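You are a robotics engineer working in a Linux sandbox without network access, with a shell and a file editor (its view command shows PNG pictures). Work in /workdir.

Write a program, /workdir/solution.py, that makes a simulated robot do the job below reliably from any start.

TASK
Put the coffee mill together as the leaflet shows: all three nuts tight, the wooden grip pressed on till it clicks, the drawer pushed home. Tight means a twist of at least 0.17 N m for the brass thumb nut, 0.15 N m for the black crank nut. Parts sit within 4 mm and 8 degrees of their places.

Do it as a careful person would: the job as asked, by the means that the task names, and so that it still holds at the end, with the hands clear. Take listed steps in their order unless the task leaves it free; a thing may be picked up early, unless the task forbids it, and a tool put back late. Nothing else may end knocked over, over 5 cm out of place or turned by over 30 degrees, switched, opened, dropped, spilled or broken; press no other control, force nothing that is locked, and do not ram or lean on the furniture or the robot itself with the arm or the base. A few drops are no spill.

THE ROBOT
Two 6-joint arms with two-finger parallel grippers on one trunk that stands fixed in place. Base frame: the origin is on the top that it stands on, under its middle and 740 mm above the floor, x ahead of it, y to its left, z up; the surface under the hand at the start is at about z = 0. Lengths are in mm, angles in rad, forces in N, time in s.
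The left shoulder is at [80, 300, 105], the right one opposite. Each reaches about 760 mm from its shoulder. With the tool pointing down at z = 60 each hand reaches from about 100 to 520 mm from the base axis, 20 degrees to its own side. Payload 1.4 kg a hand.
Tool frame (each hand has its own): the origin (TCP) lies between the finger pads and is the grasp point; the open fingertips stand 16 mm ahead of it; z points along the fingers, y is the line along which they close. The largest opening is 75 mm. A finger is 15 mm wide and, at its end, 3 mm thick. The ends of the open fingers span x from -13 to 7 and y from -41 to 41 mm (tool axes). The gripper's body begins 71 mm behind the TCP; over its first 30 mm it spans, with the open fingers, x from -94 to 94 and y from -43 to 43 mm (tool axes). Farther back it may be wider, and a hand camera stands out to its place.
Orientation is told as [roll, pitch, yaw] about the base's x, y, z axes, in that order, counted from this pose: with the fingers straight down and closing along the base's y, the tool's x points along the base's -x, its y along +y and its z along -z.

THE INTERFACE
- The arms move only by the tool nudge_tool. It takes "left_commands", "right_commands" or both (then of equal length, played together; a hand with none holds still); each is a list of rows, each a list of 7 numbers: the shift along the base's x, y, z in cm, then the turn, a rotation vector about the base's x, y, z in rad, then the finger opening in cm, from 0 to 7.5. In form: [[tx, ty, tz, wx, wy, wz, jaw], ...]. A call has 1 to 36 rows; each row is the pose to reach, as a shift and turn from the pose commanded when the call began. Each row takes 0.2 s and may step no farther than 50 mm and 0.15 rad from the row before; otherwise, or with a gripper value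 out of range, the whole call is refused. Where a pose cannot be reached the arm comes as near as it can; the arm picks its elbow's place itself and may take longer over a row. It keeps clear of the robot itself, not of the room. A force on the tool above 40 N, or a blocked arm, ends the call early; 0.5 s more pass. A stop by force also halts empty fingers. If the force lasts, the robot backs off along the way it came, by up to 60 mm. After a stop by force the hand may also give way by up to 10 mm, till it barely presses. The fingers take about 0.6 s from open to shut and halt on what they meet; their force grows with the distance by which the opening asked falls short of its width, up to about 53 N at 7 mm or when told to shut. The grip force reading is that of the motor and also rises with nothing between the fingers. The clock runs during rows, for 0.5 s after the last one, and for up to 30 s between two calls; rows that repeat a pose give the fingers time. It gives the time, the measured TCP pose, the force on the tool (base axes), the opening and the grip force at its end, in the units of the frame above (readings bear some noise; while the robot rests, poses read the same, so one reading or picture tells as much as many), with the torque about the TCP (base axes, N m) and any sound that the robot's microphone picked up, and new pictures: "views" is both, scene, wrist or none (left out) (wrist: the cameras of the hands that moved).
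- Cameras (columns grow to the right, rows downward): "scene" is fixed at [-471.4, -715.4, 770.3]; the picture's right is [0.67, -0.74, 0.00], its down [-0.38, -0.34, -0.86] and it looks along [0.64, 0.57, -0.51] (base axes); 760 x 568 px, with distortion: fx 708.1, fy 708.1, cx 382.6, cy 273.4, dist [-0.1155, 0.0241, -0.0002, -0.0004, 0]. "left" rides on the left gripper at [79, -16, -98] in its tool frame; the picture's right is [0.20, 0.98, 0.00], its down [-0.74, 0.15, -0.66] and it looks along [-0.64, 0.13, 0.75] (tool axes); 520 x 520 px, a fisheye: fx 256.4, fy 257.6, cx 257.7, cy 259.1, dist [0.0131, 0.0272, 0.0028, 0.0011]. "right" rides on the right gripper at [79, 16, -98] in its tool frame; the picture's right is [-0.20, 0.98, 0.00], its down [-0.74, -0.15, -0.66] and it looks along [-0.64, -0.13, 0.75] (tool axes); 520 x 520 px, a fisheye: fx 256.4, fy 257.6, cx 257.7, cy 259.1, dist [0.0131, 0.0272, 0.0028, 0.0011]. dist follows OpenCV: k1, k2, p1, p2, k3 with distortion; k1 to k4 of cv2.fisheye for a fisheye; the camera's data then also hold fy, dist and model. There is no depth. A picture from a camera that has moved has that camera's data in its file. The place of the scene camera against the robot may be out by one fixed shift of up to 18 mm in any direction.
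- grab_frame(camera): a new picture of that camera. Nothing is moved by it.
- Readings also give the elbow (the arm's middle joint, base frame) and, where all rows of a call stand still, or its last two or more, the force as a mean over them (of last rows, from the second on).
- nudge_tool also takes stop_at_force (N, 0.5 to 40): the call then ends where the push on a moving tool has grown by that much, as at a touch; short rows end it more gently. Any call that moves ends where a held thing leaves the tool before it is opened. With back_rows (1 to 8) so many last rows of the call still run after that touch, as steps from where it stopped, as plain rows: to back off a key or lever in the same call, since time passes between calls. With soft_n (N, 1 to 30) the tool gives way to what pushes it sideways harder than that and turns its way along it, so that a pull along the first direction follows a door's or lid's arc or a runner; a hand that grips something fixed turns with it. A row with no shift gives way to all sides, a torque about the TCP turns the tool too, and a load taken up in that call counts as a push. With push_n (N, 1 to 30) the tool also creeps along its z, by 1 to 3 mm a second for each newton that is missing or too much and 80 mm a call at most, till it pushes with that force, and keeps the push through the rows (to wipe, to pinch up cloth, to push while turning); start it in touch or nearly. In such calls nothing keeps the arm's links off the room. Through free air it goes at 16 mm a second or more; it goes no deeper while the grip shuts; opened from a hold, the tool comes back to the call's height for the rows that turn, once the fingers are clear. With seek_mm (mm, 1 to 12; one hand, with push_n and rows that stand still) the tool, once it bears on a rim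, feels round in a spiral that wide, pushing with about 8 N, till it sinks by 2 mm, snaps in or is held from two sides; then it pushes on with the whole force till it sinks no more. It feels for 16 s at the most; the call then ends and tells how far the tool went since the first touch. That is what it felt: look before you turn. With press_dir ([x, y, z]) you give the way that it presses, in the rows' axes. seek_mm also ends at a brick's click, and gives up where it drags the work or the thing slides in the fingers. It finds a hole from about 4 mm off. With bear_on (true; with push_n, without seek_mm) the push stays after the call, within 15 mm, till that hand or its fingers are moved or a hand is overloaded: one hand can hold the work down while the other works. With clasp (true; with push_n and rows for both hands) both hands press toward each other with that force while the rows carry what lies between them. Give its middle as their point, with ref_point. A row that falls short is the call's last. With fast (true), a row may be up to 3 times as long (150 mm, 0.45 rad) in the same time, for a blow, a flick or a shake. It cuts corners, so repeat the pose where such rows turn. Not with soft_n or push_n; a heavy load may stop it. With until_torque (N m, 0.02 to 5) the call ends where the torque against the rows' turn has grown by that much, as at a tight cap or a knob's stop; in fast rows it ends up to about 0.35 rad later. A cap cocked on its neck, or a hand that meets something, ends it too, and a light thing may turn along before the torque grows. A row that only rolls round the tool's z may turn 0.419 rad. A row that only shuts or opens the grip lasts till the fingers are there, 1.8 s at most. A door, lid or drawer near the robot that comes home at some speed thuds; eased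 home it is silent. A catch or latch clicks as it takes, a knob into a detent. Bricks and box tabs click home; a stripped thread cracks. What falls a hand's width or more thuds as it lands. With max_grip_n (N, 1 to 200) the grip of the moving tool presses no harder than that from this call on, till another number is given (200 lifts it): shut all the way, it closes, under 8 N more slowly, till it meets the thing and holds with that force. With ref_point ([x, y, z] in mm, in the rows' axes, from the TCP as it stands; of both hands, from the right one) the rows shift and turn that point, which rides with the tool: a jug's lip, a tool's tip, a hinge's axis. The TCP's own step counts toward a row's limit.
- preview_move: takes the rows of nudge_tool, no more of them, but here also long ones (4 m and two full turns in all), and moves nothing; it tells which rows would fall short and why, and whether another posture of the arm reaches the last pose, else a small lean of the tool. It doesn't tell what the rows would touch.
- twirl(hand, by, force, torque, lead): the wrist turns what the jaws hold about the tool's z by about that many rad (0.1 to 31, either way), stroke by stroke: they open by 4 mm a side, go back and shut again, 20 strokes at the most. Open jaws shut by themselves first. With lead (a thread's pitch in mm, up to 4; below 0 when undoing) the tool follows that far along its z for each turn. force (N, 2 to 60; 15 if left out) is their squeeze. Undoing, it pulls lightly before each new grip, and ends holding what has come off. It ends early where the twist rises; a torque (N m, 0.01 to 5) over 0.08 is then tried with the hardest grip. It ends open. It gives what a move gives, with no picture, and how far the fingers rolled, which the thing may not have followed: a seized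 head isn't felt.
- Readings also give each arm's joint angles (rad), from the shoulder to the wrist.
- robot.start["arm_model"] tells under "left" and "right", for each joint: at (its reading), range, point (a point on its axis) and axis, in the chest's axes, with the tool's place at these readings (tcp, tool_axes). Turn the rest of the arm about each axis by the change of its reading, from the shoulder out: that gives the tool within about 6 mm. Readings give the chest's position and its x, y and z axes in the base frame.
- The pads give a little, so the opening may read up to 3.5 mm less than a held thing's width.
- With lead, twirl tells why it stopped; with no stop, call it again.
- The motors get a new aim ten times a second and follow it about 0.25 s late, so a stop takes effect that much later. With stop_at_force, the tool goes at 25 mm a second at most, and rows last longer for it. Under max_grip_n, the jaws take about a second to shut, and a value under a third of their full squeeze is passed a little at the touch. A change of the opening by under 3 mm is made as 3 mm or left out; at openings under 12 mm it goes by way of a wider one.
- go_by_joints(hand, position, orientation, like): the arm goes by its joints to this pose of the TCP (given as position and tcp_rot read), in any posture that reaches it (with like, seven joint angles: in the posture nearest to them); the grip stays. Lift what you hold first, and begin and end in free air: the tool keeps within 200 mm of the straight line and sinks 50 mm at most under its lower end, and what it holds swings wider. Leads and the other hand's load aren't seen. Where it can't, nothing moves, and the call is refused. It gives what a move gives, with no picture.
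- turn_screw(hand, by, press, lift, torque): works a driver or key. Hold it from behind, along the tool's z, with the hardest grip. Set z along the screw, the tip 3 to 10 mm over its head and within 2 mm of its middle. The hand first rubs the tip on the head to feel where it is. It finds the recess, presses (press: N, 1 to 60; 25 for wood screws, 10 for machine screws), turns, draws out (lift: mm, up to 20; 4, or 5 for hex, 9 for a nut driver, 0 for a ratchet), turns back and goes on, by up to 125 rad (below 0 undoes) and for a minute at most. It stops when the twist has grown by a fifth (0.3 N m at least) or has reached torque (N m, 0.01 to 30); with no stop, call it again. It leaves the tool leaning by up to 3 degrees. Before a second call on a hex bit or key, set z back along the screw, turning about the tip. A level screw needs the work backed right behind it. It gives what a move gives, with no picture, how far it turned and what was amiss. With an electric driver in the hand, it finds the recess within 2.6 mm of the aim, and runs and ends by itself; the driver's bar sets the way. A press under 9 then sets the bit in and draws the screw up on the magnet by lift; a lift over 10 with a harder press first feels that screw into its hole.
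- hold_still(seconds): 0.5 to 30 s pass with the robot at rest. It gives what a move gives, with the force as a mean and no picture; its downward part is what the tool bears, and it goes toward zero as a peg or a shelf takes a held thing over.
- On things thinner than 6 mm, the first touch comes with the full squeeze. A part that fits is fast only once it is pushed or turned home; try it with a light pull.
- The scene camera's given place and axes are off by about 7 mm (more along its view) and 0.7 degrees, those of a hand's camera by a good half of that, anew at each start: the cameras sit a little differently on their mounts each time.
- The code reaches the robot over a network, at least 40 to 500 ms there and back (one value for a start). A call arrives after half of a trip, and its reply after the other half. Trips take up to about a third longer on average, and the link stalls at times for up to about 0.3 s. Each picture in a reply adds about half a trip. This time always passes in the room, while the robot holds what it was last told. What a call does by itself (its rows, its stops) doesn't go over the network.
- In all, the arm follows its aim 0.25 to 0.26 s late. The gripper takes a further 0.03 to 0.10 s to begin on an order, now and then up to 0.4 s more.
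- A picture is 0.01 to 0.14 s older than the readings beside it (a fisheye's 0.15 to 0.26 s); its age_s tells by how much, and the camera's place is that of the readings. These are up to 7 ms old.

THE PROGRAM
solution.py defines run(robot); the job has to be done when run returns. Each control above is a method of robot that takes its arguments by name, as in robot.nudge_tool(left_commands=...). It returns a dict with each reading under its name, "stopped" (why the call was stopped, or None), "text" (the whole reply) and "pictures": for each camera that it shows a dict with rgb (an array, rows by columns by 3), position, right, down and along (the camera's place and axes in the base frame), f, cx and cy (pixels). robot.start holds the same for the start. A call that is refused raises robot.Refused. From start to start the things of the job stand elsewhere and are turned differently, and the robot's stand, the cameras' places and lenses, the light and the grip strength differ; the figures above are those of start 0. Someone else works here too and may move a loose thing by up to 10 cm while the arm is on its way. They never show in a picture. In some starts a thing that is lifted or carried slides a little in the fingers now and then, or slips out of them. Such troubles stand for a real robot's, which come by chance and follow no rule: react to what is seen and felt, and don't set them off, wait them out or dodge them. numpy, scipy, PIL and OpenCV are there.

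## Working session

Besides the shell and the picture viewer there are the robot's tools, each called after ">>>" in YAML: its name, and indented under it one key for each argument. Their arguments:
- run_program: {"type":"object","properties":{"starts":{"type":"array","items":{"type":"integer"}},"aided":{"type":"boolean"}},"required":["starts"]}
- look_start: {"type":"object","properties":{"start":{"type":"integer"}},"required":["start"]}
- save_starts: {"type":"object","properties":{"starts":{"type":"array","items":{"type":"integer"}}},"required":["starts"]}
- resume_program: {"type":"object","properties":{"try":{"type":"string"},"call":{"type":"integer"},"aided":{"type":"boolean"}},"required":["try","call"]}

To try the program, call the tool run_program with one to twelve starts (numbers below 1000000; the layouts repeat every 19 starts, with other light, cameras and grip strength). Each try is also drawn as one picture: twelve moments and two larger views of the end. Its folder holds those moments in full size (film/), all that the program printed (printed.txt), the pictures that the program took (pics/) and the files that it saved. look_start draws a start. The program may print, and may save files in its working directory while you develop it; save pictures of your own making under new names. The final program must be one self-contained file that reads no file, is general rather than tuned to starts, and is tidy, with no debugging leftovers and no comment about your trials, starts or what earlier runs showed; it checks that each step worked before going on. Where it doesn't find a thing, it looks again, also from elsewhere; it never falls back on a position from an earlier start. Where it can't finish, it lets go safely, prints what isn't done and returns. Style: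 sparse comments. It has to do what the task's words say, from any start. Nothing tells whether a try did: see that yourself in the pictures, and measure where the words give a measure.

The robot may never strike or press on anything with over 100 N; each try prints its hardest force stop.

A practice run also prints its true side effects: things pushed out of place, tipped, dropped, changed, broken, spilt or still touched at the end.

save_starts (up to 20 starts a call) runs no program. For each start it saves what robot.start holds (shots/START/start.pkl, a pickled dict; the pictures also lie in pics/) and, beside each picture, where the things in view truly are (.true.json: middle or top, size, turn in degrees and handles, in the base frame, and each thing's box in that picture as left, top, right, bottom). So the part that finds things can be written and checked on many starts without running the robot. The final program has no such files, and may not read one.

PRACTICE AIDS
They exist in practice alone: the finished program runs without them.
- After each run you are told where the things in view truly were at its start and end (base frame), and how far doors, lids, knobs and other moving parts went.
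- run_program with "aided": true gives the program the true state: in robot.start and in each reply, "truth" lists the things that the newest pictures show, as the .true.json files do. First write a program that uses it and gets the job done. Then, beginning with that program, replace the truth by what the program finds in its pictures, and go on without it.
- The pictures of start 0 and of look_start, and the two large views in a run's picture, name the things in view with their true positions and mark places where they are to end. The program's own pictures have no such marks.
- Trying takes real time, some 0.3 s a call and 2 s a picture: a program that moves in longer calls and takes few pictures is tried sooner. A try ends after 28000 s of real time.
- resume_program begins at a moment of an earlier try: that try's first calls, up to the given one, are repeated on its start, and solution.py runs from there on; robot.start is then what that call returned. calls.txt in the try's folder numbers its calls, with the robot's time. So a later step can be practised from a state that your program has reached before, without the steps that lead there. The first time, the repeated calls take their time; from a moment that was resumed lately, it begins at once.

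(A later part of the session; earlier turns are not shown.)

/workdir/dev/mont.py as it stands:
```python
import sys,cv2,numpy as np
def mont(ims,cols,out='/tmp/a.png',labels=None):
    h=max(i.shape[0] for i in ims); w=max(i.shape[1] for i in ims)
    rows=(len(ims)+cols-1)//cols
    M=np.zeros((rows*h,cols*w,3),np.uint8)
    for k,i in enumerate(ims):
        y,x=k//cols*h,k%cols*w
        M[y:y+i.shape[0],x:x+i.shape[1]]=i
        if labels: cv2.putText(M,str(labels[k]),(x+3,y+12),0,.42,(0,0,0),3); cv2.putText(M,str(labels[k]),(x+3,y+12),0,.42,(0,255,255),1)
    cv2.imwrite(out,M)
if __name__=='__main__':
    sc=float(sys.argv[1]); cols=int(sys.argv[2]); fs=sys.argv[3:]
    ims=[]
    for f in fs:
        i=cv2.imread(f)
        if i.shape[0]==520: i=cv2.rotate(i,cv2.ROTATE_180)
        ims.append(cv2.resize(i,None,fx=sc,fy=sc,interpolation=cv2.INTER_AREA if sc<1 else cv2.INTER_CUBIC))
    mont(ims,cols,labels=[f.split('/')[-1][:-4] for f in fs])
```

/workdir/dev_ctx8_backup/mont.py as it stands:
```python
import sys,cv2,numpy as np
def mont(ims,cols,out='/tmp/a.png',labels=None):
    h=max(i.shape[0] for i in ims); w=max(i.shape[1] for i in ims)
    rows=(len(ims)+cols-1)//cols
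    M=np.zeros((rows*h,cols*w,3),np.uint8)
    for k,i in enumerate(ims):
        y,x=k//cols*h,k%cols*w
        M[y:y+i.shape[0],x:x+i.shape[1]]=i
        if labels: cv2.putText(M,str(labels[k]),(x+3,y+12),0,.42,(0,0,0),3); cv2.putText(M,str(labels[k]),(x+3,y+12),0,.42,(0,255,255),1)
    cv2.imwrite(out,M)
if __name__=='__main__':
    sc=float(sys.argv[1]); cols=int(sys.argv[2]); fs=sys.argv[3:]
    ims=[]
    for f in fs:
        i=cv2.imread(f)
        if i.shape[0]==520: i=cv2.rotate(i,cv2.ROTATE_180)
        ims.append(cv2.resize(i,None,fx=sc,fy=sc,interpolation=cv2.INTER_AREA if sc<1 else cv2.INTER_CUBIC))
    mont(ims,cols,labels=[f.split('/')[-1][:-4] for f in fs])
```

```bash
cd /workdir/runs/055_start206/pics; python ../../../dev/mont.py 0.62 5 048_left.png 052_left.png 055_left.png 056_left.png 060_left.png 063_left.png 066_left.png 068_left.png 069_left.png 075_left.png 078_left.png 084_left.png 085_left.png 090_left.png 092_left.png 099_left.png 102_right.png 107_right.png 110_right.png 117_left.png; cp /tmp/a.png /tmp/b.png;  python ../../../dev/mont.py 0.62 5 118_left.png 120_left.png 124_left.png 126_left.png 133_left.png 134_left.png 140_left.png 142_left.png 149_left.png 150_left.png 154_left.png 156_left.png 161_left.png 163_left.png 166_left.png 169_left.png 176_left.png 177_left.png 179_left.png 183_left.png
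```

```text
(no output)
```

View /tmp/b.png

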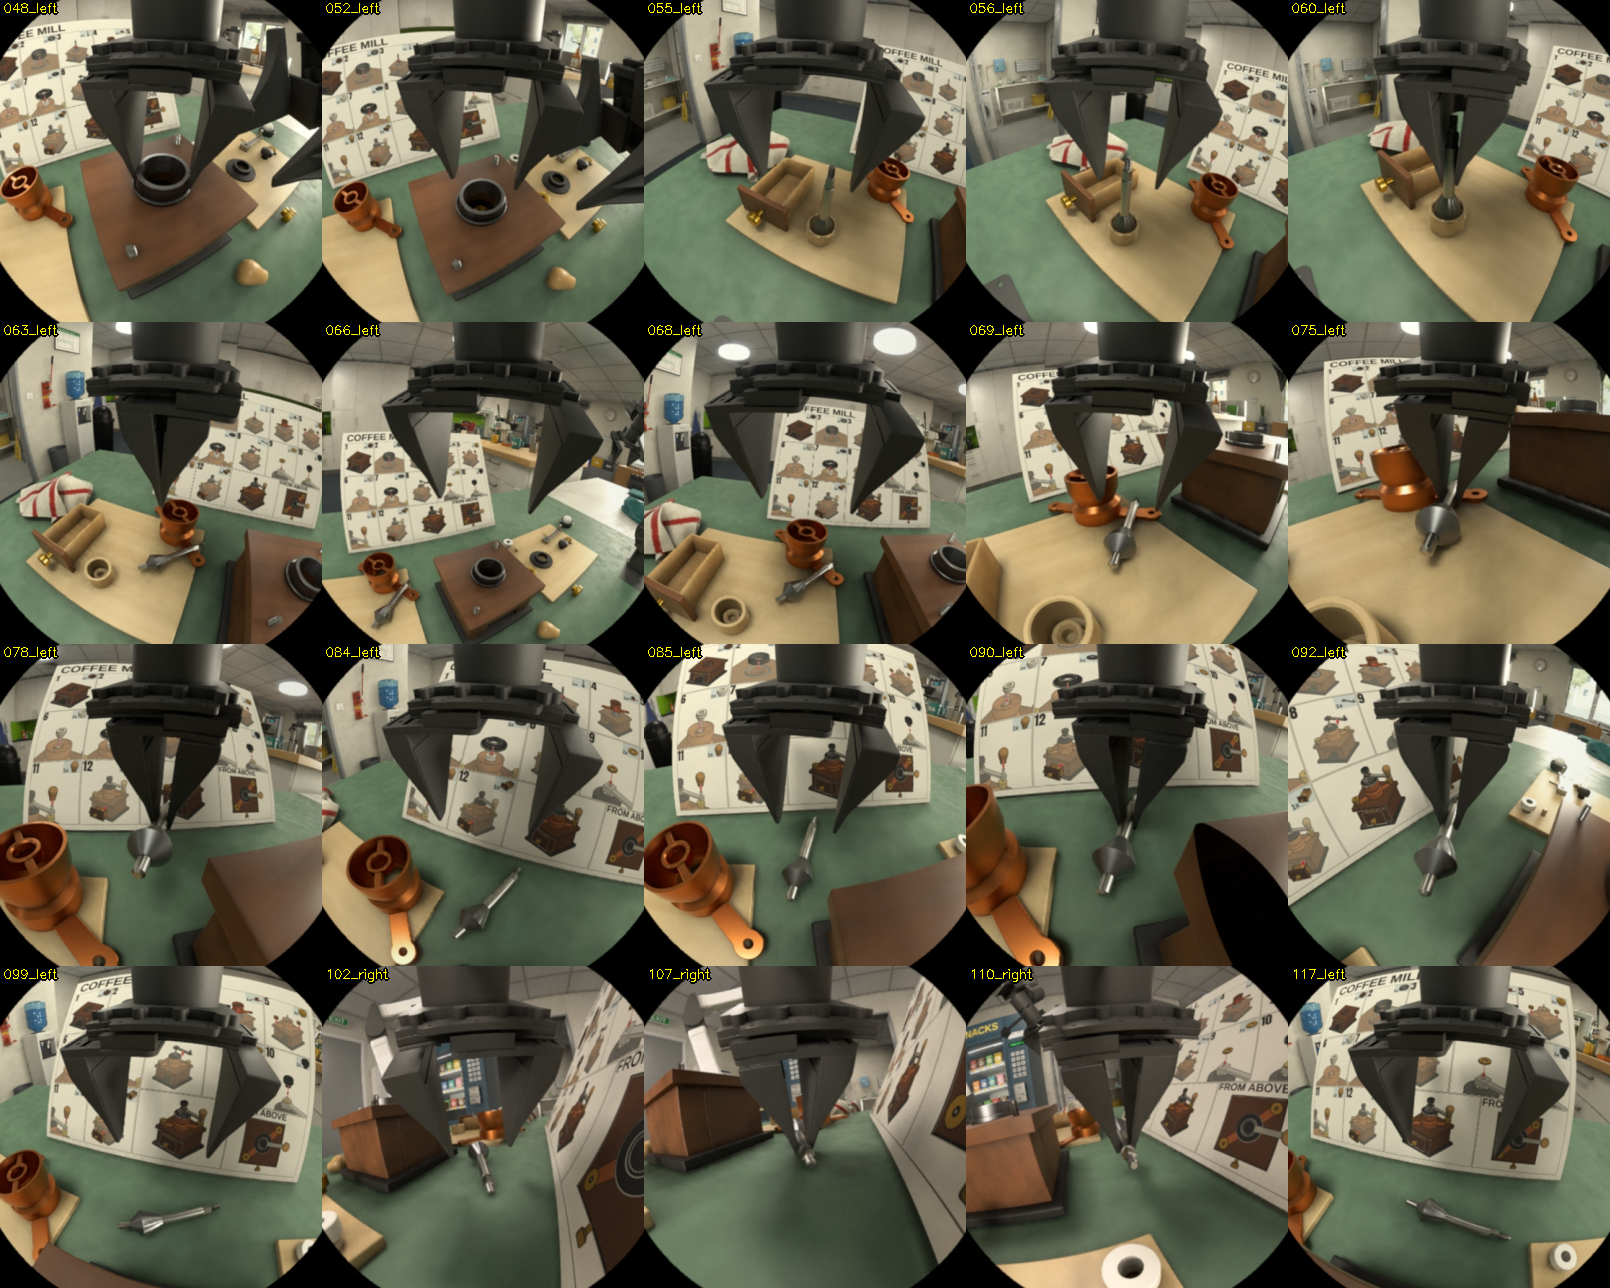

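View /tmp/a.png

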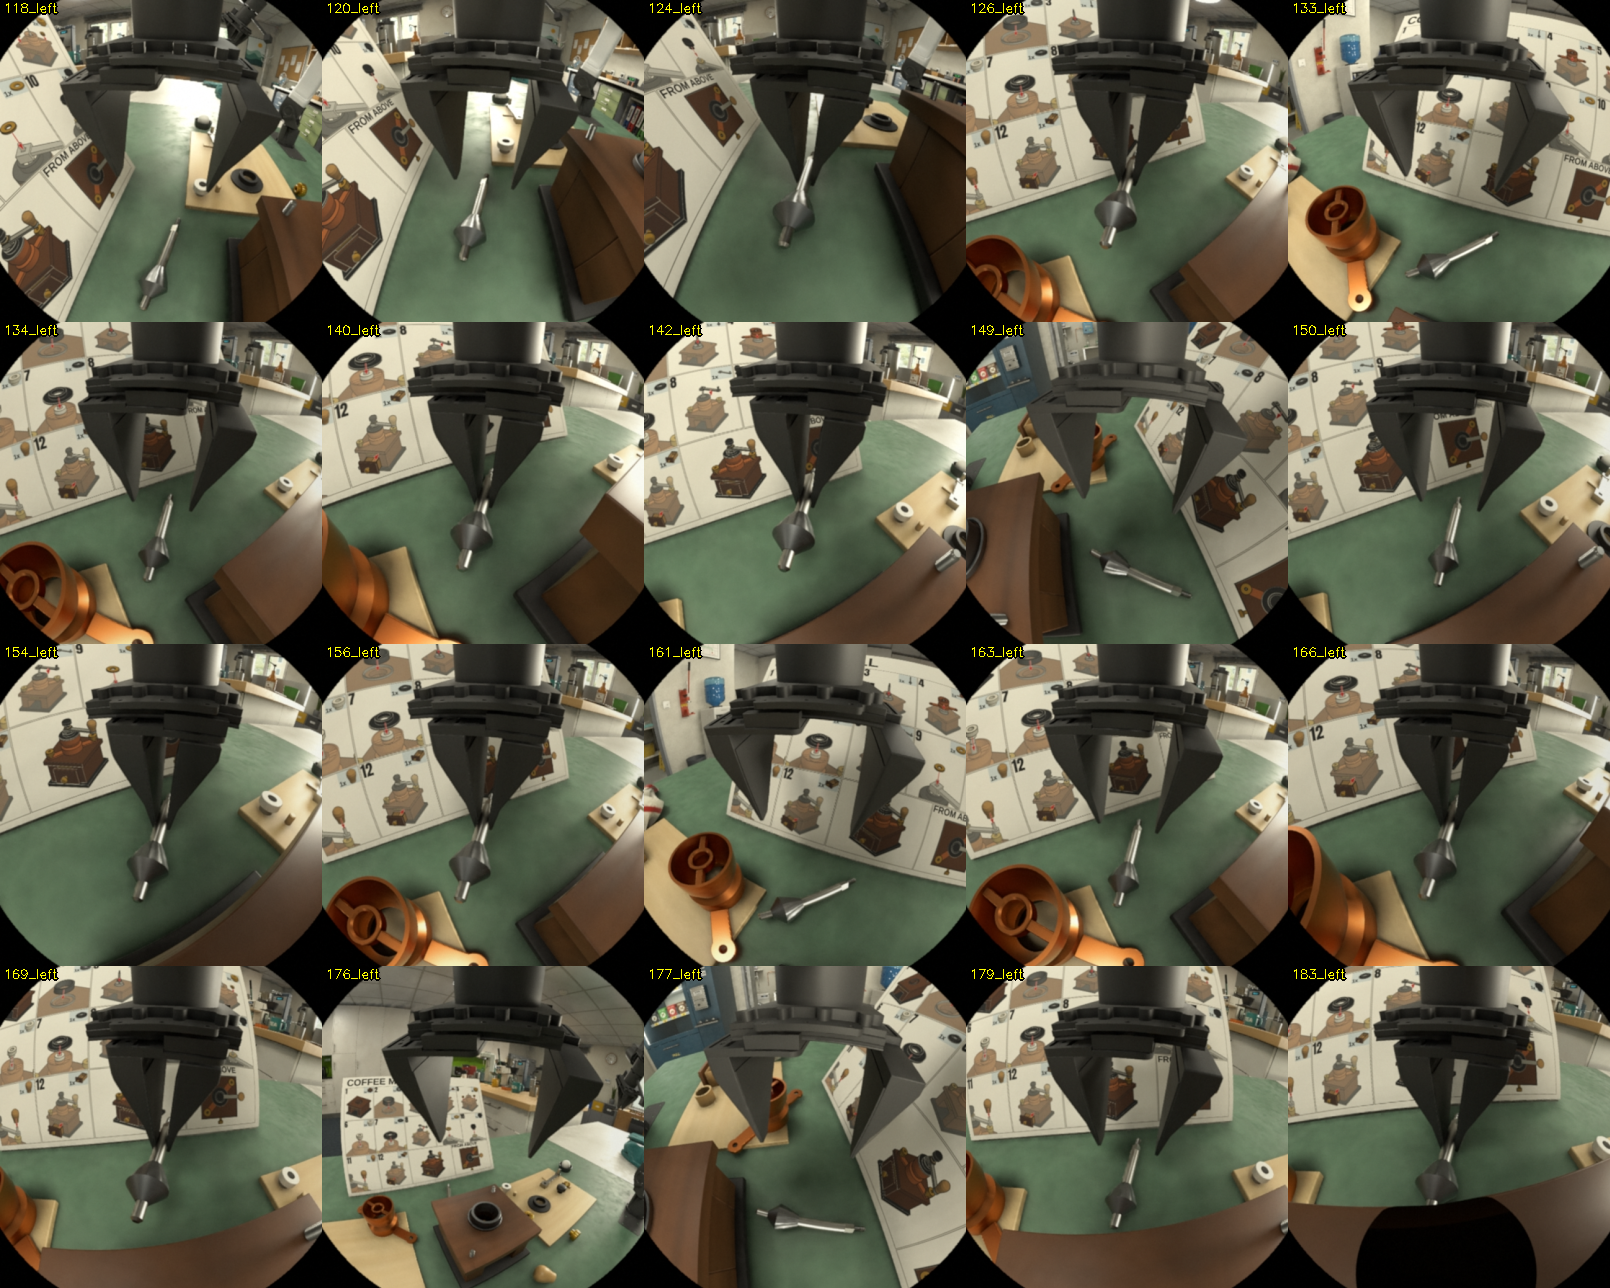

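```bash
cd /workdir/dev; cat t22.py; cat t44.py; cat py; cat smoke.py; ls dry | head; grep -n "LOOKS" -A6 find.py | head -30
```

```text
"""dry run of planning: for each layout and part, plans fetch (with simulated shifts)"""
from t14 import *
class Done(Exception): pass
def dry(job,name):
    log=[]
    def locate(n): return job.world.things[n]
    def pick(n,plan): job.last=plan; return plan.arm
    def put_down(arm,T,spot):
        p=job.last; part=T@inv(p.grasp.pose); t=np.degrees(tilt_of(part)); rest=min(LOOKS[kind(name)][1][:3],key=lambda r:abs(r-t))
        if not LOOKS[kind(name)][2]: part=pose(tidy(name,part)[:3,:3]@ry(np.radians(rest-t)),part[:3,3])
        else: part=pose(rz(heading_of(part)),part[:3,3])
        job.world.things[name]=part; log.append('%s>%d(%d)@%s'%(arm.side[0],rest,t,spot[:2].astype(int)))
    def go(*a,**k): raise Done
    job.locate,job.pick,job.put_down,job.go_to_mill=locate,pick,put_down,go; job.find_crank=lambda:0
    t=time.time()
    try:
        {'crank':job.put_on_crank,'nut':lambda:job.start_nut(name),'cap':lambda:job.start_nut(name)}.get(kind(name),lambda:job.bring(name))()
    except Done: p=job.last; log.append('%s %.1f tilt %d/%d'%(p.arm.side[0],p.cost,np.degrees(np.arccos(-p.pick[2,2])),np.degrees(np.arccos(-p.place[2,2]))))
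    except Trouble as e: log.append('FAIL '+str(e))
    return ' '.join(log)+' %.0fs'%(time.time()-t)
if __name__=='__main__':
  names=[a for a in sys.argv[1:] if not a.isdigit()] or ORDER
  for L in map(int,filter(str.isdigit,sys.argv[1:])):
    for name in names:
        job=mill_world(L,ORDER[:ORDER.index(name)])
        if name=='drawer':
            job.push=lambda arm,T,out,far,*a:print('  mill pushed',arm.side,-out*far,np.degrees(np.arccos(-T[2,2]))) or 0; job.locate_mill=lambda *a:0; job.planner('drawer')(None) or job.make_room(); del job.push
        if name in job.world.things: print(L,name,dry(job,name),flush=True)
        if name=='drawer':
            job.use=lambda arm:arm
            try: job.push_drawer(50,1)
            except Trouble as e: print(L,'FAIL',e)
            except Done: pass
"""dry planning from a checkpoint: t44 RUN step name"""
from t22 import *
job=load_job(sorted(glob.glob(f'../runs/{sys.argv[1]}/state_*step{sys.argv[2]}.pkl'))[0]); name=sys.argv[3]
if len(sys.argv)>4: job.world.put_mill(shifted(job.world.things['body'],vec(*map(float,sys.argv[4:6]),0)))
if name=='drawer':
    job.push=lambda arm,T,out,way,*a:print("  mill pushed",arm.side,-way,np.degrees(np.arccos(-T[2,2]))) or 0; job.locate_mill=job.back_off=lambda *a:0; t=time.time()
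    for slack in (2.5,2,1):
        if job.drawer_has_room(job.world.things['body'],slack) or not job.make_room(): break
    print(change(job.world.home,job.world.things['body']),time.time()-t)
print(dry(job,name))
#!/bin/bash
OMP_NUM_THREADS=1 PYTHONPATH=/workdir/dev:$PYTHONPATH exec python "$@"
"""kinematic smoke test of the whole job with vision stubbed: ./py smoke.py LAYOUT [first step]"""
from t14 import *
import off, collections, traceback
L=int(sys.argv[1]); first=int(sys.argv[2]) if len(sys.argv)>2 else 1
job=mill_world(L,ORDER[:first-1]); w=job.world; w.home=w.things['body']; rnd=np.random.default_rng(0); S=dict(width=20,n=0,held=0)
def setpose(side,T,gap):
    job.readings.update({side+'_position':T[:3,3].copy(),side+'_tcp_rot':Rotation.from_matrix(T[:3,:3]@DOWN).as_euler('xyz'),side+'_finger_gap':gap,side+'_contact_force':[0,0,0],side+'_torque':[0,0,0]})
for a in job.arms: setpose(a.side,forward(a.side,parked(a.side)),75)
class Sim:
    def nudge_tool(s,**kw):
        side='left' if 'left_commands' in kw else 'right'; rows=np.array(kw[side+'_commands']); S['n']+=1
        d=np.diff(np.vstack([np.zeros(7),rows]),axis=0); assert len(rows)<=36 and np.linalg.norm(d[:,:3],axis=1).max()<5.001
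        r=rows[-1]; arm=job.arms[side=='left']; T0=S.get(side,read_pose(job.readings,side)); q=arm.q
        for r in rows:
            T=moved(T0,np.r_[r[:3]*10,r[3:6]]); qc=inverse(side,T); q=q if qc is None else np.clip(q,qc-JOINT_PLAY,qc+JOINT_PLAY)
        S[side]=T; T=forward(side,q)
        setpose(side,T,r[6]*10 or S['width']); stop=None
        if kw.get('until_torque') and rnd.random()<.5: stop='the torque grew'
        return dict(stopped=stop,text='',heard='snap',pictures={})
sim=Sim()
for a in job.arms: a.robot=sim
class V:
    def __init__(s,arm): s.C=arm.tool@arm.mount; s.screens=[]
def observe(arm,boards=True,search=False,**free):
    for n in free: w.things[n]
    return Sight(V(arm),collections.defaultdict(lambda:.6))
job.observe=observe; off.two_view_hold=lambda a,v:None
def look_for(name,T,views):
    job.look_at(job.nearest(T[:3,3]),middle(name,T)); t=np.degrees(tilt_of(T)); rest=min(LOOKS[kind(name)][1][:3],key=lambda r:abs(r-t))
    if not LOOKS[kind(name)][2]: w.things[name]=pose(tidy(name,T)[:3,:3]@ry(np.radians(rest-t)),T[:3,3])
    elif t<15 and S.get('moved')==name: w.things[name]=pose(rz(heading_of(T)),T[:3,3])
    return True
job.look_for=look_for
def guess(views,name,guesses,play):
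    if name=='drawer': S['dr']=S.get('dr',0)+1; return 9,guesses[10 if S['dr']==1 else 0]
    return 9,guesses[0]
off.best_guess=guess; off.colour_fit=lambda *a:1
for f in('pick','tighten'):
    def wrap_(name,*a,_f=getattr(job,f)):
        S['width']=a[-1].grasp.width; S['moved']=name; return _f(name,*a)
    setattr(job,f,wrap_)
steps=[*((job.put_on,n) for n in('ring','spindle','hopper')),(job.screw_on_nut,'nut1'),(job.screw_on_nut,'nut2'),(job.put_on,'bush'),(job.put_on,'cover'),(job.put_on_crank,),(job.put_on,'washer'),(job.screw_on_cap,),(job.press_on_grip,),(job.point_crank,),(job.close_drawer,),(job.withdraw,)]
for f,*a in steps[first-1:]:
    t=time.time()
    try: f(*a); print(f.__name__,*a,'ok %d %.0fs'%(S['n'],time.time()-t),end='; ',flush=True)
    except Trouble as e: print('\nTROUBLE',f.__name__,a,e); job.withdraw()
print()
dry
15:LOOKS = dict(
16-    body=(['walnut'], [0], 90), leaflet=(['white'], [0], 360), dish=(['black', 'white'], [0], 0),
17-    hopper=(['copper'], [0], 180), drawer=(['beech', 'maple', 'walnut'], [0], 360), cover=(['black'], [0, 180], 0),
18-    spindle=(['steel', 'black', 'white'], [0, 97], 0), ring=(['steel', 'black', 'white'], [0, 180, 22], 0), crank=(['steel', 'white'], [0], 360),
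19-    nut=(['brass'], [0, 180, 90, 54], 0), washer=(['brass'], [0], 0), cap=(['black'], [0, 180, 96, 60], 0),
20-    bush=(['white'], [0, 180, 90, 63], 0), grip=(['maple'], [0, 78, 54], 0))
21-
--
63:    shape, (_, tilts, period) = SHAPES[name], LOOKS[name]
64-    for tilt in tilts:
65-        span = period if tilt in (0, 180) else 360
66-        for yaw in np.arange(0, max(span, 1), np.clip(420 / shape.radius, 4, 24)):
67-            R = rz(np.radians(yaw)) @ ry(np.radians(tilt))
68-            yield (tilt, yaw // 90), pose(R, [*-(R @ shape.middle)[:2], -(shape.corners @ R[2]).min()])
69-
--
72:    return min(LOOKS[name][1], key=lambda tilt: abs(tilt - np.degrees(tilt_of(T))))
73-
74-
75-def best_views(views, point, count):
76-    near = [(np.linalg.norm(point - v.C[:3, 3]), k) for k, v in enumerate(views)]
77-    return [views[k] for far, k in sorted(near) if views[k].sees(views[k].pixels(point), far - 10)
78-            and not any(shape.hides(apply(inv(views[k].C @ U), [point]), inv(U)[:3, 3])[0] for shape, U in views[k].screens)][:count]
--
82:    within, beside = (share(views, LOOKS[name][0], apply(T, P)).mean() for P in probes(name))
83-    return within - 0.5 * beside
84-
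85-
86-def allowance(name, views, T):
87-    """What is added to the edge score of a long steel part, whose edges hardly show against the table."""
```

```bash
cd /workdir/dev; grep -v "^ *#D" survey.py
```

```text
# Heading from the shoulder, distance, height, tilt, lean and roll of the right hand; the left one mirrors them.
SURVEY = [(0, 290, 200, 14, 0, 0), (-12, 170, 195, 12, 0, 0), (15, 210, 195, 10, -6, -75), (22, 330, 195, 18, -8, -60),
          (38, 400, 190, 24, 0, 0), (48, 330, 205, 38, 12, 20), (58, 240, 200, 12, 0, 0), (45, 260, 195, 10, 8, 70),
          (12, 300, 195, 14, 10, 65)]
UNKNOWN = [block(-300, 900, -900, 900, -50, 0), block(100, 420, -200, 520, 0, 125), block(480, 900, -300, 420, 0, 270)]
HAND_PLAY = vec(2, 2, 1.5, 0.007, 0.007, 0.007)
MILL_PLAY = vec(3, 3, 0.02)
HELD_PLAY = vec(0.7, 0.3, 0.5, 0.012, 0.012, 0.015)
SLIP_PLAY = vec(1.5, 0.4, 1.0, 0.015, 0.04, 0.02)
CROSS_PLAY = vec(2.5, 0.4, 2.5, 0.012, 0.03, 0.015, 0.5, 0.5, 0.5)
PADS = vec(0, 0, 6)
WOBBLE = dict(spindle=vec(0.2, 0.2, 0.3, 0.02, 0.02, 0.1), hopper=vec(0.5, 0.5, 0.3, 0.004, 0.004, 0.008),
              crank=vec(0.5, 0.5, 0.3, 0.025, 0.025, 0.04))
Sight = namedtuple('Sight', 'view score')
Guess = namedtuple('Guess', 'merit score pose')
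LOOSE = 'hopper drawer cover dish ring crank spindle washer nut1 nut2 cap bush grip'.split()


def survey_pose(side, heading, distance, height, tilt, lean, roll):
    s = 1 if side == 'right' else -1
    heading, tilt, lean, roll = np.radians([s * heading, tilt, s * lean, s * roll])
    return pose(rz(heading) @ ry(-tilt) @ rx(lean) @ DOWN @ rz(-roll),
                shoulder(side) * [1, 1, 0] + rz(heading) @ vec(distance, 0, height))


def parked(side):
    return vec(0.75 if side == 'left' else -0.75, -0.25, 1.55, 1.2, 0, 0)


def middle(name, T):
    return apply(T, SHAPES[kind(name)].middle)


def finger_poses(tool, gap):
    return [tool @ np.diag([1, side, 1, 1]) @ pose(p=(0, gap / 2, 0)) for side in (1, -1)]


def finger_screens(arm, view):
    return [(FINGER, inv(view.C) @ T) for T in finger_poses(arm.tool, arm.gap)]


def best_of(guesses):
    return max(guesses, key=lambda guess: guess[0])


def pitches(name):
    return np.array([0, -1, 1, -2, 2]) * min(4 / SHAPES[kind(name)].radius, 0.17)


def long_slides(arm):
    reach = min(0.6 * SHAPES[kind(arm.held)].radius + 4, 28)
    return [np.r_[way * far, 0, 0, 0] for way in (-arm.tool[2, :3], UP) for far in np.arange(6, reach, 3)]


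def oddness(A, B):
    """What a fit has to gain for a held part to count as moved from A to B."""
    angle = apart(A, B)[1]
    return 0.004 * np.linalg.norm(apply(B @ inv(A), PADS) - PADS) + 0.2 * angle + 0.1 * (1 - np.exp(-(angle / 0.07) ** 2))


def slipped(arm, view):
    """The hold that the hand took, or another one if a slide in the fingers fits the picture clearly better."""
    shape, down, part = SHAPES[kind(arm.held)], -arm.tool[2, :3], inv(arm.anchor)

    def tried(start, play=SLIP_PLAY):
        T = moved(part, start, PADS)
        f = fit([(view, shape)], lambda x: [inv(arm.mount) @ moved(T, x, PADS)], play, reaches=(5, 3, 2))
        T = moved(T, f.x, PADS)
        return Guess(f.score[0] - oddness(part, T), f.score, T)

    kept = tried(np.zeros(6), HELD_PLAY)
    starts = [np.r_[slide * down, 0, turn, 0] for slide in (0, 4, -4, 8) for turn in pitches(arm.held)]
    best = best_of(map(tried, starts + long_slides(arm) * int(kept.score[0] < 0.36)))
    return inv(best.pose) if best.merit > kept.merit + 0.07 and best.score[0] > 0.31 else arm.anchor


def two_view_hold(arm, view):
    """The hold that best fits both the hand's own last picture and one from the side; None if that shows too little."""
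    shape, part, outer = SHAPES[kind(arm.held)], inv(arm.grasp), inv(view.C) @ arm.tool
    ray = unit(apply(part, shape.middle) - arm.mount[:3, 3])

    def tried(start, slid=False):
        def poses(x):
            U = moved(T, x, PADS)
            return [outer @ shifted(U, np.cross(ray, x[6:])), inv(arm.mount) @ U]

        T = moved(part, start, PADS)
        f = fit([(view, shape), (arm.seen, shape)], poses, CROSS_PLAY, reaches=(6, 3, 2))
        U = moved(T, f.x, PADS)
        depth = ray @ (apply(U, shape.middle) - apply(T if slid else part, shape.middle))
        merit = (f.score - 0.25) @ [min(f.seen[0] / 60, 1), 0.6] - oddness(part, U) - 0.003 * depth ** 2
        return Guess(merit, f.score * (f.seen > 20), U)

    best = best_of(tried(np.r_[ray * by, 0, turn, 0]) for by in (0, -3.5, 3.5) for turn in pitches(arm.held))
    if best.score.max() < 0.36:
        best = best_of([best, *(tried(start, True) for start in long_slides(arm))])
    return inv(best.pose) if best.score[0] > 0.3 else None


def best_guess(views, name, guesses, play):
    """The merit and the pose of the guess from which a part fits the views best."""
    def tried(T):
        f = fit([(view, SHAPES[name]) for view in views], lambda x: [inv(view.C) @ moved(T, x) for view in views], play, reaches=(6, 3, 2))
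        return (f.score - 0.2) @ f.seen ** 0.5, moved(T, f.x)

    found = [tried(T) for T in guesses]
    return best_of(found)


class Lookout:
    """Both arms, and what their cameras find."""

    def __init__(self, robot):
        self.robot, self.readings = robot, dict(robot.start)
        self.arms = [Arm(robot, side, self.readings) for side in ('right', 'left')]
        self.world, self.sweeps = None, 0
        for arm in self.arms:
            other = self.other(arm)
            arm.neighbours = Obstacles(BASES + other.bulk(parked(other.side), 75))

    def other(self, arm):
        return self.arms[arm is self.arms[0]]

    def scene(self, *without):
        return self.world.fixed() + self.world.bulk(*without) if self.world else UNKNOWN

    def obstacles(self, arm, *without):
        other = self.other(arm)
        return Obstacles(self.scene(arm.held, *without) + other.bulk(other.q, other.gap))

    def airspace(self, arm):
        """The obstacles for travel, which keeps above low things wherever they may have been put."""
        return Obstacles(self.obstacles(arm).items + [block(-400, 1000, -900, 900, -60, 28)])

    def park(self, arm):
        if np.abs(arm.q - parked(arm.side)).max() > 0.1:
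            arm.travel(parked(arm.side), self.airspace(arm))

    def use(self, arm):
        self.park(self.other(arm))
        return arm

    def nearest(self, point):
        return min(self.arms, key=lambda arm: np.linalg.norm(point - shoulder(arm.side)))

    def sweep(self, arm):
        views, aside, obstacles = [], (0, 9, -8)[self.sweeps // 2 % 3], self.obstacles(self.use(arm))
        self.sweeps += 1
        for k, place in enumerate(SURVEY):
            arm.jaw = (75, 50, 30)[k % 3]
            for rise in (0, 25, 50):
                q = arm.solve(survey_pose(arm.side, *vec(aside, 0, rise, rise / 2, 0, 0) + place))
                if margin(q) > 0 and arm.clearance(q, obstacles) > 14 and arm.route(q, obstacles):
                    arm.travel(q, obstacles, look=True)
                    views.append(arm.snap())
                    break
        return views

    def survey(self):
        views, first = [], {arm: [] for arm in self.arms}
        if not self.sweeps:
            first = {arm: [arm.view()] for arm in self.arms}
            for arm in self.arms:
                arm.play([vec(-10, 0, 12, 0, 0, 0), vec(-20, 0, 40, 0, -0.12, 0), vec(-30, 0, 70, 0, -0.24, 0)])
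        for arm in self.arms:
            seen = first[arm] + self.sweep(arm)
            fit_mount(arm, seen[:7])
            views += map(arm.prepare, seen)
        marks = [(SHAPES['board'], T) for T in rough_calibration(views, self.arms)]
        world = World(calibrate(views, self.arms, marks, (8, 5, 3, 2))[0])
        mills = search('body', views, world, *world.region())
        if not mills:
            raise Trouble('the mill was not found')
        marks = [(SHAPES['board'], T) for T in world.boards] + [(SHAPES['body'], mills[0].pose)]
        *boards, mill = calibrate(views, self.arms, marks, (10, 8, 5, 3, 2, 2))[0]
        world = World(boards)
        world.put_mill(face_studs(flat(*mill[:2, 3], heading_of(mill)), best_views(views, middle('body', mill), 14)))
        world.bases = [placed([item], arm.base)[0] for item, arm in zip(BASES, self.arms)]
        for view in views:
            view.screens = [(SHAPES['body'], inv(view.C) @ world.things['body'])]
        world.things['leaflet'] = find_leaflet(views, world).pose
        for least in (0.33, 0.2):
            for name in (name for name in LOOSE if name not in world.things):
                holders = world.holders(name)
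                found = search(kind(name), views, world, *world.region(), holders, 0 if holders and least > 0.3 else 10)
                if found and found[0].edge > least:
                    world.set_down(name, found[0].pose)
        self.world = world
        self.face_drawer(views)
        world.home = world.things['body']

    def face_drawer(self, views):
        """Settles on which of its two possible sides the mill has the drawer's opening."""
        ways = [self.world.things['body'] @ pose(rz(turn)) for turn in (0, np.pi)]
        for attempt in range(5):
            votes = [(shows_opening(T, view), k) for k, T in enumerate(ways) for view in views]
            votes = [k if seen else 1 - k for seen, k in votes if seen is not None]
            if votes:
                return self.world.put_mill(ways[int(np.mean(votes) > 0.5)])
            T = min(ways, key=lambda T: -T[0, 1])
            point = apply(T, (0, -75, 22))
            arm = self.nearest(point) if attempt % 2 == 0 else self.other(self.nearest(point))
            views = [self.look_at(arm, point, views[-1:], lambda eye: 12 * max(0.55 - facing(T, eye), 0)).view]
        raise Trouble("the drawer's opening was not found")

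    def look_at(self, arm, point, before=(), rate=lambda eye: 0, far=165, **free):
        """Observes a point from a place unlike those of the views before."""
        def cost(option):
            alike = [unit(option[2] - point) @ unit(view.C[:3, 3] - point) for view in before]
            return option[0] + rate(option[2]) + 12 * max([a - 0.8 for a in alike] + [0])

        for arm in (arm, self.other(arm)):
            obstacles = self.airspace(self.use(arm))
            for _, q, _ in sorted(look_poses(arm, point, obstacles, far), key=cost)[:6]:
                arm.jaw = arm.jaw if arm.held else 75
                if arm.route(q, obstacles):
                    arm.travel(q, obstacles, look=True)
                    return self.observe(arm, **free)
        raise Trouble('no hand can look there')

    def observe(self, arm, boards=True, search=False, **free):
        """Takes a picture and fits to it the hand's place, the mill's, the held part's, and those of the free things.

        Each free thing comes with how far it may have moved."""
        world, before = self.world, arm.drift
        arm.drift = np.eye(4)
        view, tool, other = arm.picture(), arm.tool, self.other(arm)
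        view.screens = finger_screens(other, view)
        if search:
            arm.anchor = slipped(arm, view)
        if 'crank' in world.fitted:
            world.turn_crank(0, 0.5)
        loose_fits = [name for name in WOBBLE if name in world.fitted and (name == 'crank' or 'cover' not in world.fitted) and name not in free]
        free = {name: np.diag(play) if play.ndim == 1 else play for name, play in {**{n: WOBBLE[n] for n in loose_fits}, **free}.items()}
        mill, part, hand = world.things['body'], inv(arm.anchor), tool[:3, 3]
        seats = {name: seat for name, seat in dict(world.fitted, body=np.eye(4)).items() if world.shows(name)}
        loose = {name: world.things[name] for name in free if name not in seats}
        marks = [*zip(('board1', 'board2'), world.boards), ('cup', shifted(world.cup, -BOARD * UP))] * boards
        names = [*seats, *loose, *(name for name, _ in marks), *[arm.held] * bool(arm.held)]
        slots = {name: slice(16 + 6 * k, 22 + 6 * k) for k, name in enumerate(free)}

        def own(name, T, x):
            pivot = PIVOTS.get(name, SHAPES[kind(name)].middle)
            return moved(T, free[name] @ x[slots[name]], apply(T, pivot)) if name in free else T

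        def state(x):
            base = moved(mill, (*x[6:8], 0, 0, 0, x[8]))
            things = {name: own(name, T, x) for name, T in [*((name, base @ seat) for name, seat in seats.items()), *loose.items()]}
            if 'grip' in seats:
                things['grip'] = own('grip', things['crank'] @ inv(seats['crank']) @ seats['grip'], x)
            return moved(np.eye(4), x, hand), things, moved(part, x[9:15], PADS)

        def poses(x):
            drift, things, in_hand = state(x)
            inward, held = inv(drift @ view.C), inv(arm.mount) @ in_hand
            held[:3, 3] *= 1 + x[15]
            return [inward @ T for T in [*things.values(), *(T for _, T in marks)]] + [held] * bool(arm.held)

        size = 0.25 / SHAPES[kind(arm.held)].radius if arm.held else 1
        prior = np.r_[HAND_PLAY, MILL_PLAY * (0.01 if other.held else 1), HELD_PLAY, size, np.ones(6 * len(free))]
        start = np.r_[change(tool, before @ tool) * 0.7, np.zeros(len(prior) - 6)]
        items, body = [(view, SHAPES[kind(name)]) for name in names], names.index('body')

        def rating(f):
            return np.average(f.score[:len(seats)], weights=f.seen[:len(seats)] ** 0.5 + 1e-6)

        def body_score(f):
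            return f.score[body] if f.seen[body] > 100 else rating(f)

        found = fit(items, poses, prior, start, (9, 6, 4, 2, 2))
        for far, enough in ((8, 0.4), (15, 0.27)):
            if body_score(found) < enough and found.seen[:len(seats)].sum() > 100 and not boards:
                starts = [np.r_[view.C[:3, :3] @ rz(a)[:, 0] * far, start[3:]] for a in np.arange(far - 1) * 2 * np.pi / (far - 1)]
                others = [fit(items, poses, prior * np.r_[2, 2, 2, np.ones(len(prior) - 3)], x, (9, 6, 4, 2, 2)) for x in starts]
                found = max([found, *others], key=lambda f: rating(f) + 0.03 * (f is found))
        arm.drift, things, in_hand = state(found.x)
        arm.grasp, arm.seen, view.C = inv(in_hand), view, arm.drift @ view.C
        world.update({name: T for name, T in things.items() if name == 'crank' or name not in loose_fits})
        view.screens = [(SHAPES[name], inv(view.C) @ things[name]) for name in ('body', 'hopper') if name in seats]
        view.screens.append((SHAPES['cup'], inv(view.C) @ shifted(world.cup, -BOARD * UP)))
        score = {name: value if seen > 15 else None for name, value, seen in zip(names, found.score, found.seen)}
        score['body'] = body_score(found) if found.seen[:len(seats)].sum() > 15 else None
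        score.update({name: score[name] + allowance(name, [view], things[name]) for name in loose if score[name]})
        return Sight(view, score)

    def watch(self, arm, poses, point):
        """Has the other hand look at a point from the side, clear of the arm at these poses. Returns whether it can."""
        helper, own, joints = self.other(arm), unit(point - apply(poses[-1], arm.mount[:3, 3])), map(arm.solve, poses)
        space = self.airspace(helper)
        obstacles = Obstacles(space.items + [item for q in joints if q is not None for item in arm.bulk(q, arm.gap + 10)])
        corners = apply(poses[-1] @ inv(arm.grasp), load_balls(kind(arm.held))[:, :3])
        fingers = [inv(T) for T in finger_poses(poses[-1], arm.gap)]

        def cost(option):
            ray = unit(point - option[2])
            hidden = np.any([FINGER.hides(apply(T, corners), apply(T, option[2])) for T in fingers], 0).mean()
            return option[0] + 8 * (own @ ray) ** 2 + 6 * ray[2] ** 2 + 5 * hidden ** 2

        helper.jaw = 75
        for _, q, _ in sorted(look_poses(helper, point, obstacles, 175, (20, 35, 50, 65), (10, 25, 39)), key=cost)[:5]:
            if helper.route(q, space):
                try:
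                    helper.travel(q, space, look=True)
                except Trouble:
                    break
                return True
        self.park(helper)
        return False

    def cross_check(self, arm):
        """Has the other hand's camera measure what the camera that rides with the held part cannot."""
        name = arm.held
        self.world.things[name] = arm.part
        view, score = self.observe(self.other(arm), False, **{name: vec(2, 2, 2, 0.02, 0.02, 0.02)})
        del self.world.things[name]
        view.screens += finger_screens(arm, view)
        grasp = two_view_hold(arm, view) if (score['body'] or 0) > 0.33 else None
        if grasp is not None:
            arm.grasp = arm.anchor = grasp

    def locate_mill(self, sure=0.3):
        """Makes sure that the mill is where it was, and finds it again if it is not."""
        world, views, was = self.world, [], self.world.things['body']
        centre = middle('body', was)
        near = self.nearest(centre)
        for arm in (near, self.other(near)) * 2:
            sight = self.look_at(arm, middle('body', world.things['body']) + 30 * UP, views, far=260)
            if (sight.score['body'] or 0) > sure:
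                return
            sight.view.screens = []
            views.append(sight.view)
            found = search('body', views, World(world.boards), centre - 160, centre + 160)
            T = found[0].pose if found and found[0].edge > 0.24 else was
            world.put_mill(flat(*T[:2, 3], heading_of(was) + wrap(heading_of(T) - heading_of(was), np.pi / 2)))
        raise Trouble('the mill was not found')

    def look_for(self, name, T, views):
        """Looks closely for a loose thing near T, then round about, till it is clear how it lies. Returns whether it is there."""
        world, sort, hints, votes, reach = self.world, kind(name), [T], Counter(), 45

        def steep(eye):
            return 10 * max(unit(eye - centre)[2] - 0.78, 0) * (len(LOOKS[sort][1]) > 1)

        for least in (0.37, 0.36, 0.34):
            centre = middle(name, hints[0])
            views.append(self.look_at(self.nearest(centre), centre, views, steep).view)
            found = search(sort, views[-1:], world.without(name), centre - reach, centre + reach, hints, 5)
            if not found or found[0].edge < least:
                reach = 45 if votes else 130
                continue
            there = middle(name, found[0].pose)
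            ways = {rest_of(sort, f.pose): f for f in found[::-1] if np.linalg.norm(middle(name, f.pose) - there) < 20}
            votes.update({way: max(f.merit, 0) for way, f in ways.items()})
            first, *others = sorted(ways, key=votes.get, reverse=True)
            hints, reach = [ways[way].pose for way in (first, *others)], 45
            world.set_down(name, hints[0])
            if all(votes[first] > 1.35 * votes[way] for way in others):
                break
        return bool(votes)

    def locate(self, name):
        """Looks for a loose thing where it was, then all over the table."""
        world, views = self.world, []
        if name in world.perched or name in world.things and self.look_for(name, world.things[name], views):
            return world.things[name]
        for arm in self.arms:
            views += map(arm.prepare, self.sweep(arm))
        tried = []
        for found in search(kind(name), views, world.without(name), *world.region(), world.holders(name)):
            if len(tried) < 3 and all(apart(found.pose, T)[0] > 60 for T in tried):
                tried.append(found.pose)
                if self.look_for(name, found.pose, []):
                    return world.things[name]
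        raise Trouble(f'the {LABELS[kind(name)]} was not found')
```

```bash
cd /workdir/dev; cat t14.py; cat off.py | head -50; sed -n 55,70p find.py; grep -n "def hand_frame" -A5 kin.py; grep -n "def flat" -A4 *.py | head -8
```

```text
from t2 import *
def make_worlds(Ls):
    for L in Ls:
        arms,views,tr,B,objs=calibrated(L); w=World(B); w.things['leaflet']=find_leaflet(views,w).pose
        b=objs[0][1]; k=np.round(wrap(np.radians(tr['body'][0]['yaw'])-heading_of(b))/np.pi*2); w.things['body']=b@pose(rz(k*np.pi/2)); sh=b[:2,3]-tr['body'][0]['centre'][:2]
        for view in views: view.screens=[(SHAPES['body'],inv(view.C)@w.things['body'])]
        for name in LOOSE:
            f=search(kind(name),views,w,*w.region(),hints=[w.cup]*(name=='spindle'))
            if f and f[0].edge>.33: w.things[name]=tidy(name,f[0].pose)
            else: print(L,'MISSING',name)
            if name in w.things and kind(name) in tr:
                d=min(np.hypot(*(middle(name,w.things[name])[:2]-sh-t['centre'][:2])) for t in tr[kind(name)])
                if d>8: print(L,name,'off',d)
        pickle.dump((B,w.things,[(a.theta,a.mount) for a in arms]),open(f'w/{L}.pkl','wb')); print(L,sh,flush=True)
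def mill_world(L,upto):
    B,things,cal=pickle.load(open(f'w/{L}.pkl','rb'))
    job=load_job('../runs/025_start3/state_0467_washerdone.pkl'); w=job.world=World(B); w.things=things; w.home=things['body']
    for a,(th,m) in zip(job.arms,cal):
        a.theta,a.mount,a.drift=th,m,np.eye(4); T=forward(a.side,parked(a.side))
        job.readings[a.side+'_position']=T[:3,3]; job.readings[a.side+'_tcp_rot']=Rotation.from_matrix(T[:3,:3]@DOWN).as_euler('xyz')
    w.bases=[placed([item], arm.base)[0] for item, arm in zip(BASES, job.arms)]
    for n in upto: w.mark_fitted(n,job.seat(n))
    return job
ORDER='ring spindle hopper nut1 nut2 bush cover crank washer cap grip drawer'.split()
if __name__=='__main__': make_worlds(map(int,sys.argv[1:]))
import json,pickle,glob,sys,os,time
D=os.path.dirname(os.path.abspath(__file__))
MODULES=[m for m in open(D+'/modules.txt').read().split() if os.path.exists(f'{D}/{m}.py')]
for _m in MODULES: exec(compile(open(f"{D}/{_m}.py").read().replace("#D self.rgb","self.rgb").replace("#D note(","note(" if os.environ.get("NOTE") else "#D note("),f'{D}/{_m}.py','exec'))
from mont import mont
np.set_printoptions(precision=2,suppress=True,linewidth=170)
cv2.setNumThreads(1)
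LOGS={int(f.split('start')[1].split('/')[0])%19:f for f in glob.glob(D+'/../runs/00[789]_start*/log.pkl')}
KIND={'coffee mill body':'body','ring burr':'ring','burr spindle':'spindle','copper hopper':'hopper','spindle bush':'bush','hopper cover':'cover','mill crank':'crank','brass washer':'washer','grounds drawer':'drawer','brass thumb nut':'nut','black crank nut':'cap','wooden crank grip':'grip','burr board':'burr board','crank board':'crank board','coffee mill leaflet':'leaflet','small ball dish':'dish'}
class Fake:
    Refused=ValueError
    def __init__(s,start): s.start=start
def truths(replies):
    out={}
    for r in replies:
        for t in r.get('truth',[]):
            if t['name'] in KIND and not any(np.hypot(*(np.array(u['centre'])-t['centre'])[:2])<8 for u in out.get(KIND[t['name']],[])): out.setdefault(KIND[t['name']],[]).append(t)
    return out
def draw(view,objs,centre=None,half=None,size=520,gamma=1):
    C=view.C; Ts=[(s,inv(C)@T) for s,T in objs]
    if centre is None: c=vec(view.rgb.shape[1]/2,view.rgb.shape[0]/2); hp=c[0]
    else:
        c=view.lens.project(apply(inv(C),centre)); hp=half*view.lens.f[0]/np.linalg.norm(centre-C[:3,3])
    k=-size/2/hp
    A=np.array([[k,0,size/2-k*c[0]],[0,k,size/2-k*c[1]]])
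    im=cv2.warpAffine((255*np.clip(view.rgb[...,::-1]/255,0,1)**gamma).astype(np.uint8),A,(size,size),flags=cv2.INTER_CUBIC)
    w=2 if abs(k)>2.5 else 1
    for s,T in Ts:
        l=view.outline(s,T,Ts)
        for (u,v),kd in zip(l.uv@A[:,:2].T+A[:,2],l.kind):
            if 0<=u<size-1 and 0<=v<size-1: im[int(v):int(v)+w,int(u):int(u)+w]=(255,0,255) if kd==2 else (255,255,0)
    return im
def tidy(name,T):
    return T if LOOKS[kind(name)][2] else pose(rz(np.arctan2(T[1, 2], T[0, 2])) @ ry(tilt_of(T)), T[:3, 3])
def note(*a): print(*a)
def load_job(path):
    n,own,arms,world,rd=pickle.load(open(path,'rb')); rd['pictures']={s:dict(right=(1,0,0),down=(0,1,0),along=(0,0,1),position=(0,0,0)) for s in('left','right')}
    job=Job(Fake(rd)); vars(job).update(own); job.world=World(world['boards']); vars(job.world).update(world)
    for a,d in zip(job.arms,arms): vars(a).update({k:v for k,v in d.items() if k!='palm'})
    for a in job.arms:
        if a.table[0]>1: a.table=vec(a.table[0]-a.table[1],a.table[2]-a.table[1],a.table[1])
    return job
def load_view(job,run,pic,pk):
    """pic: pics/NNN_side (no ext), pk: oNNNN_tag.pkl"""
    d=json.load(open(f'{run}/pics/{pic}.json')); d['rgb']=cv2.imread(f'{run}/pics/{pic}.png')[...,::-1]
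    side,q,gap,C,mount,things,held=pickle.load(open(f'{run}/{pk}','rb')); v=View(d,C); v.arm=job.arms[side=='left']; v.q,v.gap=q,gap
    v.mask_hand(mount,gap); v.balance(v.arm.table); v.things=things
    return v
    P = np.random.default_rng(1).uniform(shape.low - 2 * gap, np.minimum(shape.high, [300, 300, 110]) + 2 * gap, (60000, 3))
    off = np.min([Obstacles([item]).distances(P)[0] for item in BULK[name]], 0)
    within = shape.inside(P) & (P[:, 2] < 110)
    return P[within][:90], P[(off > gap) & (off < 2 * gap)][:130]


def rests(name):
    """The ways it can lie on a level top, its middle above the origin."""
    shape, (_, tilts, period) = SHAPES[name], LOOKS[name]
    for tilt in tilts:
        span = period if tilt in (0, 180) else 360
        for yaw in np.arange(0, max(span, 1), np.clip(420 / shape.radius, 4, 24)):
            R = rz(np.radians(yaw)) @ ry(np.radians(tilt))
            yield (tilt, yaw // 90), pose(R, [*-(R @ shape.middle)[:2], -(shape.corners @ R[2]).min()])


111:def hand_frame(yaw, tilt=0.0, roll=0.0):
112-    return rz(yaw) @ ry(-tilt) @ DOWN @ rz(roll)
113-
114-
115-def read_pose(r, side):
116-    return pose(Rotation.from_euler('xyz', r[side + '_tcp_rot']).as_matrix() @ DOWN, r[side + '_position'])
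calib.py:21:def flat(x, y, yaw, z=0.0):
calib.py-22-    return pose(rz(yaw), (x, y, z))
calib.py-23-
calib.py-24-
calib.py-25-def rough_boards(views):
--
final_v1.py:978:def flat(x, y, yaw, z=0.0):
final_v1.py-979-    return pose(rz(yaw), (x, y, z))
```

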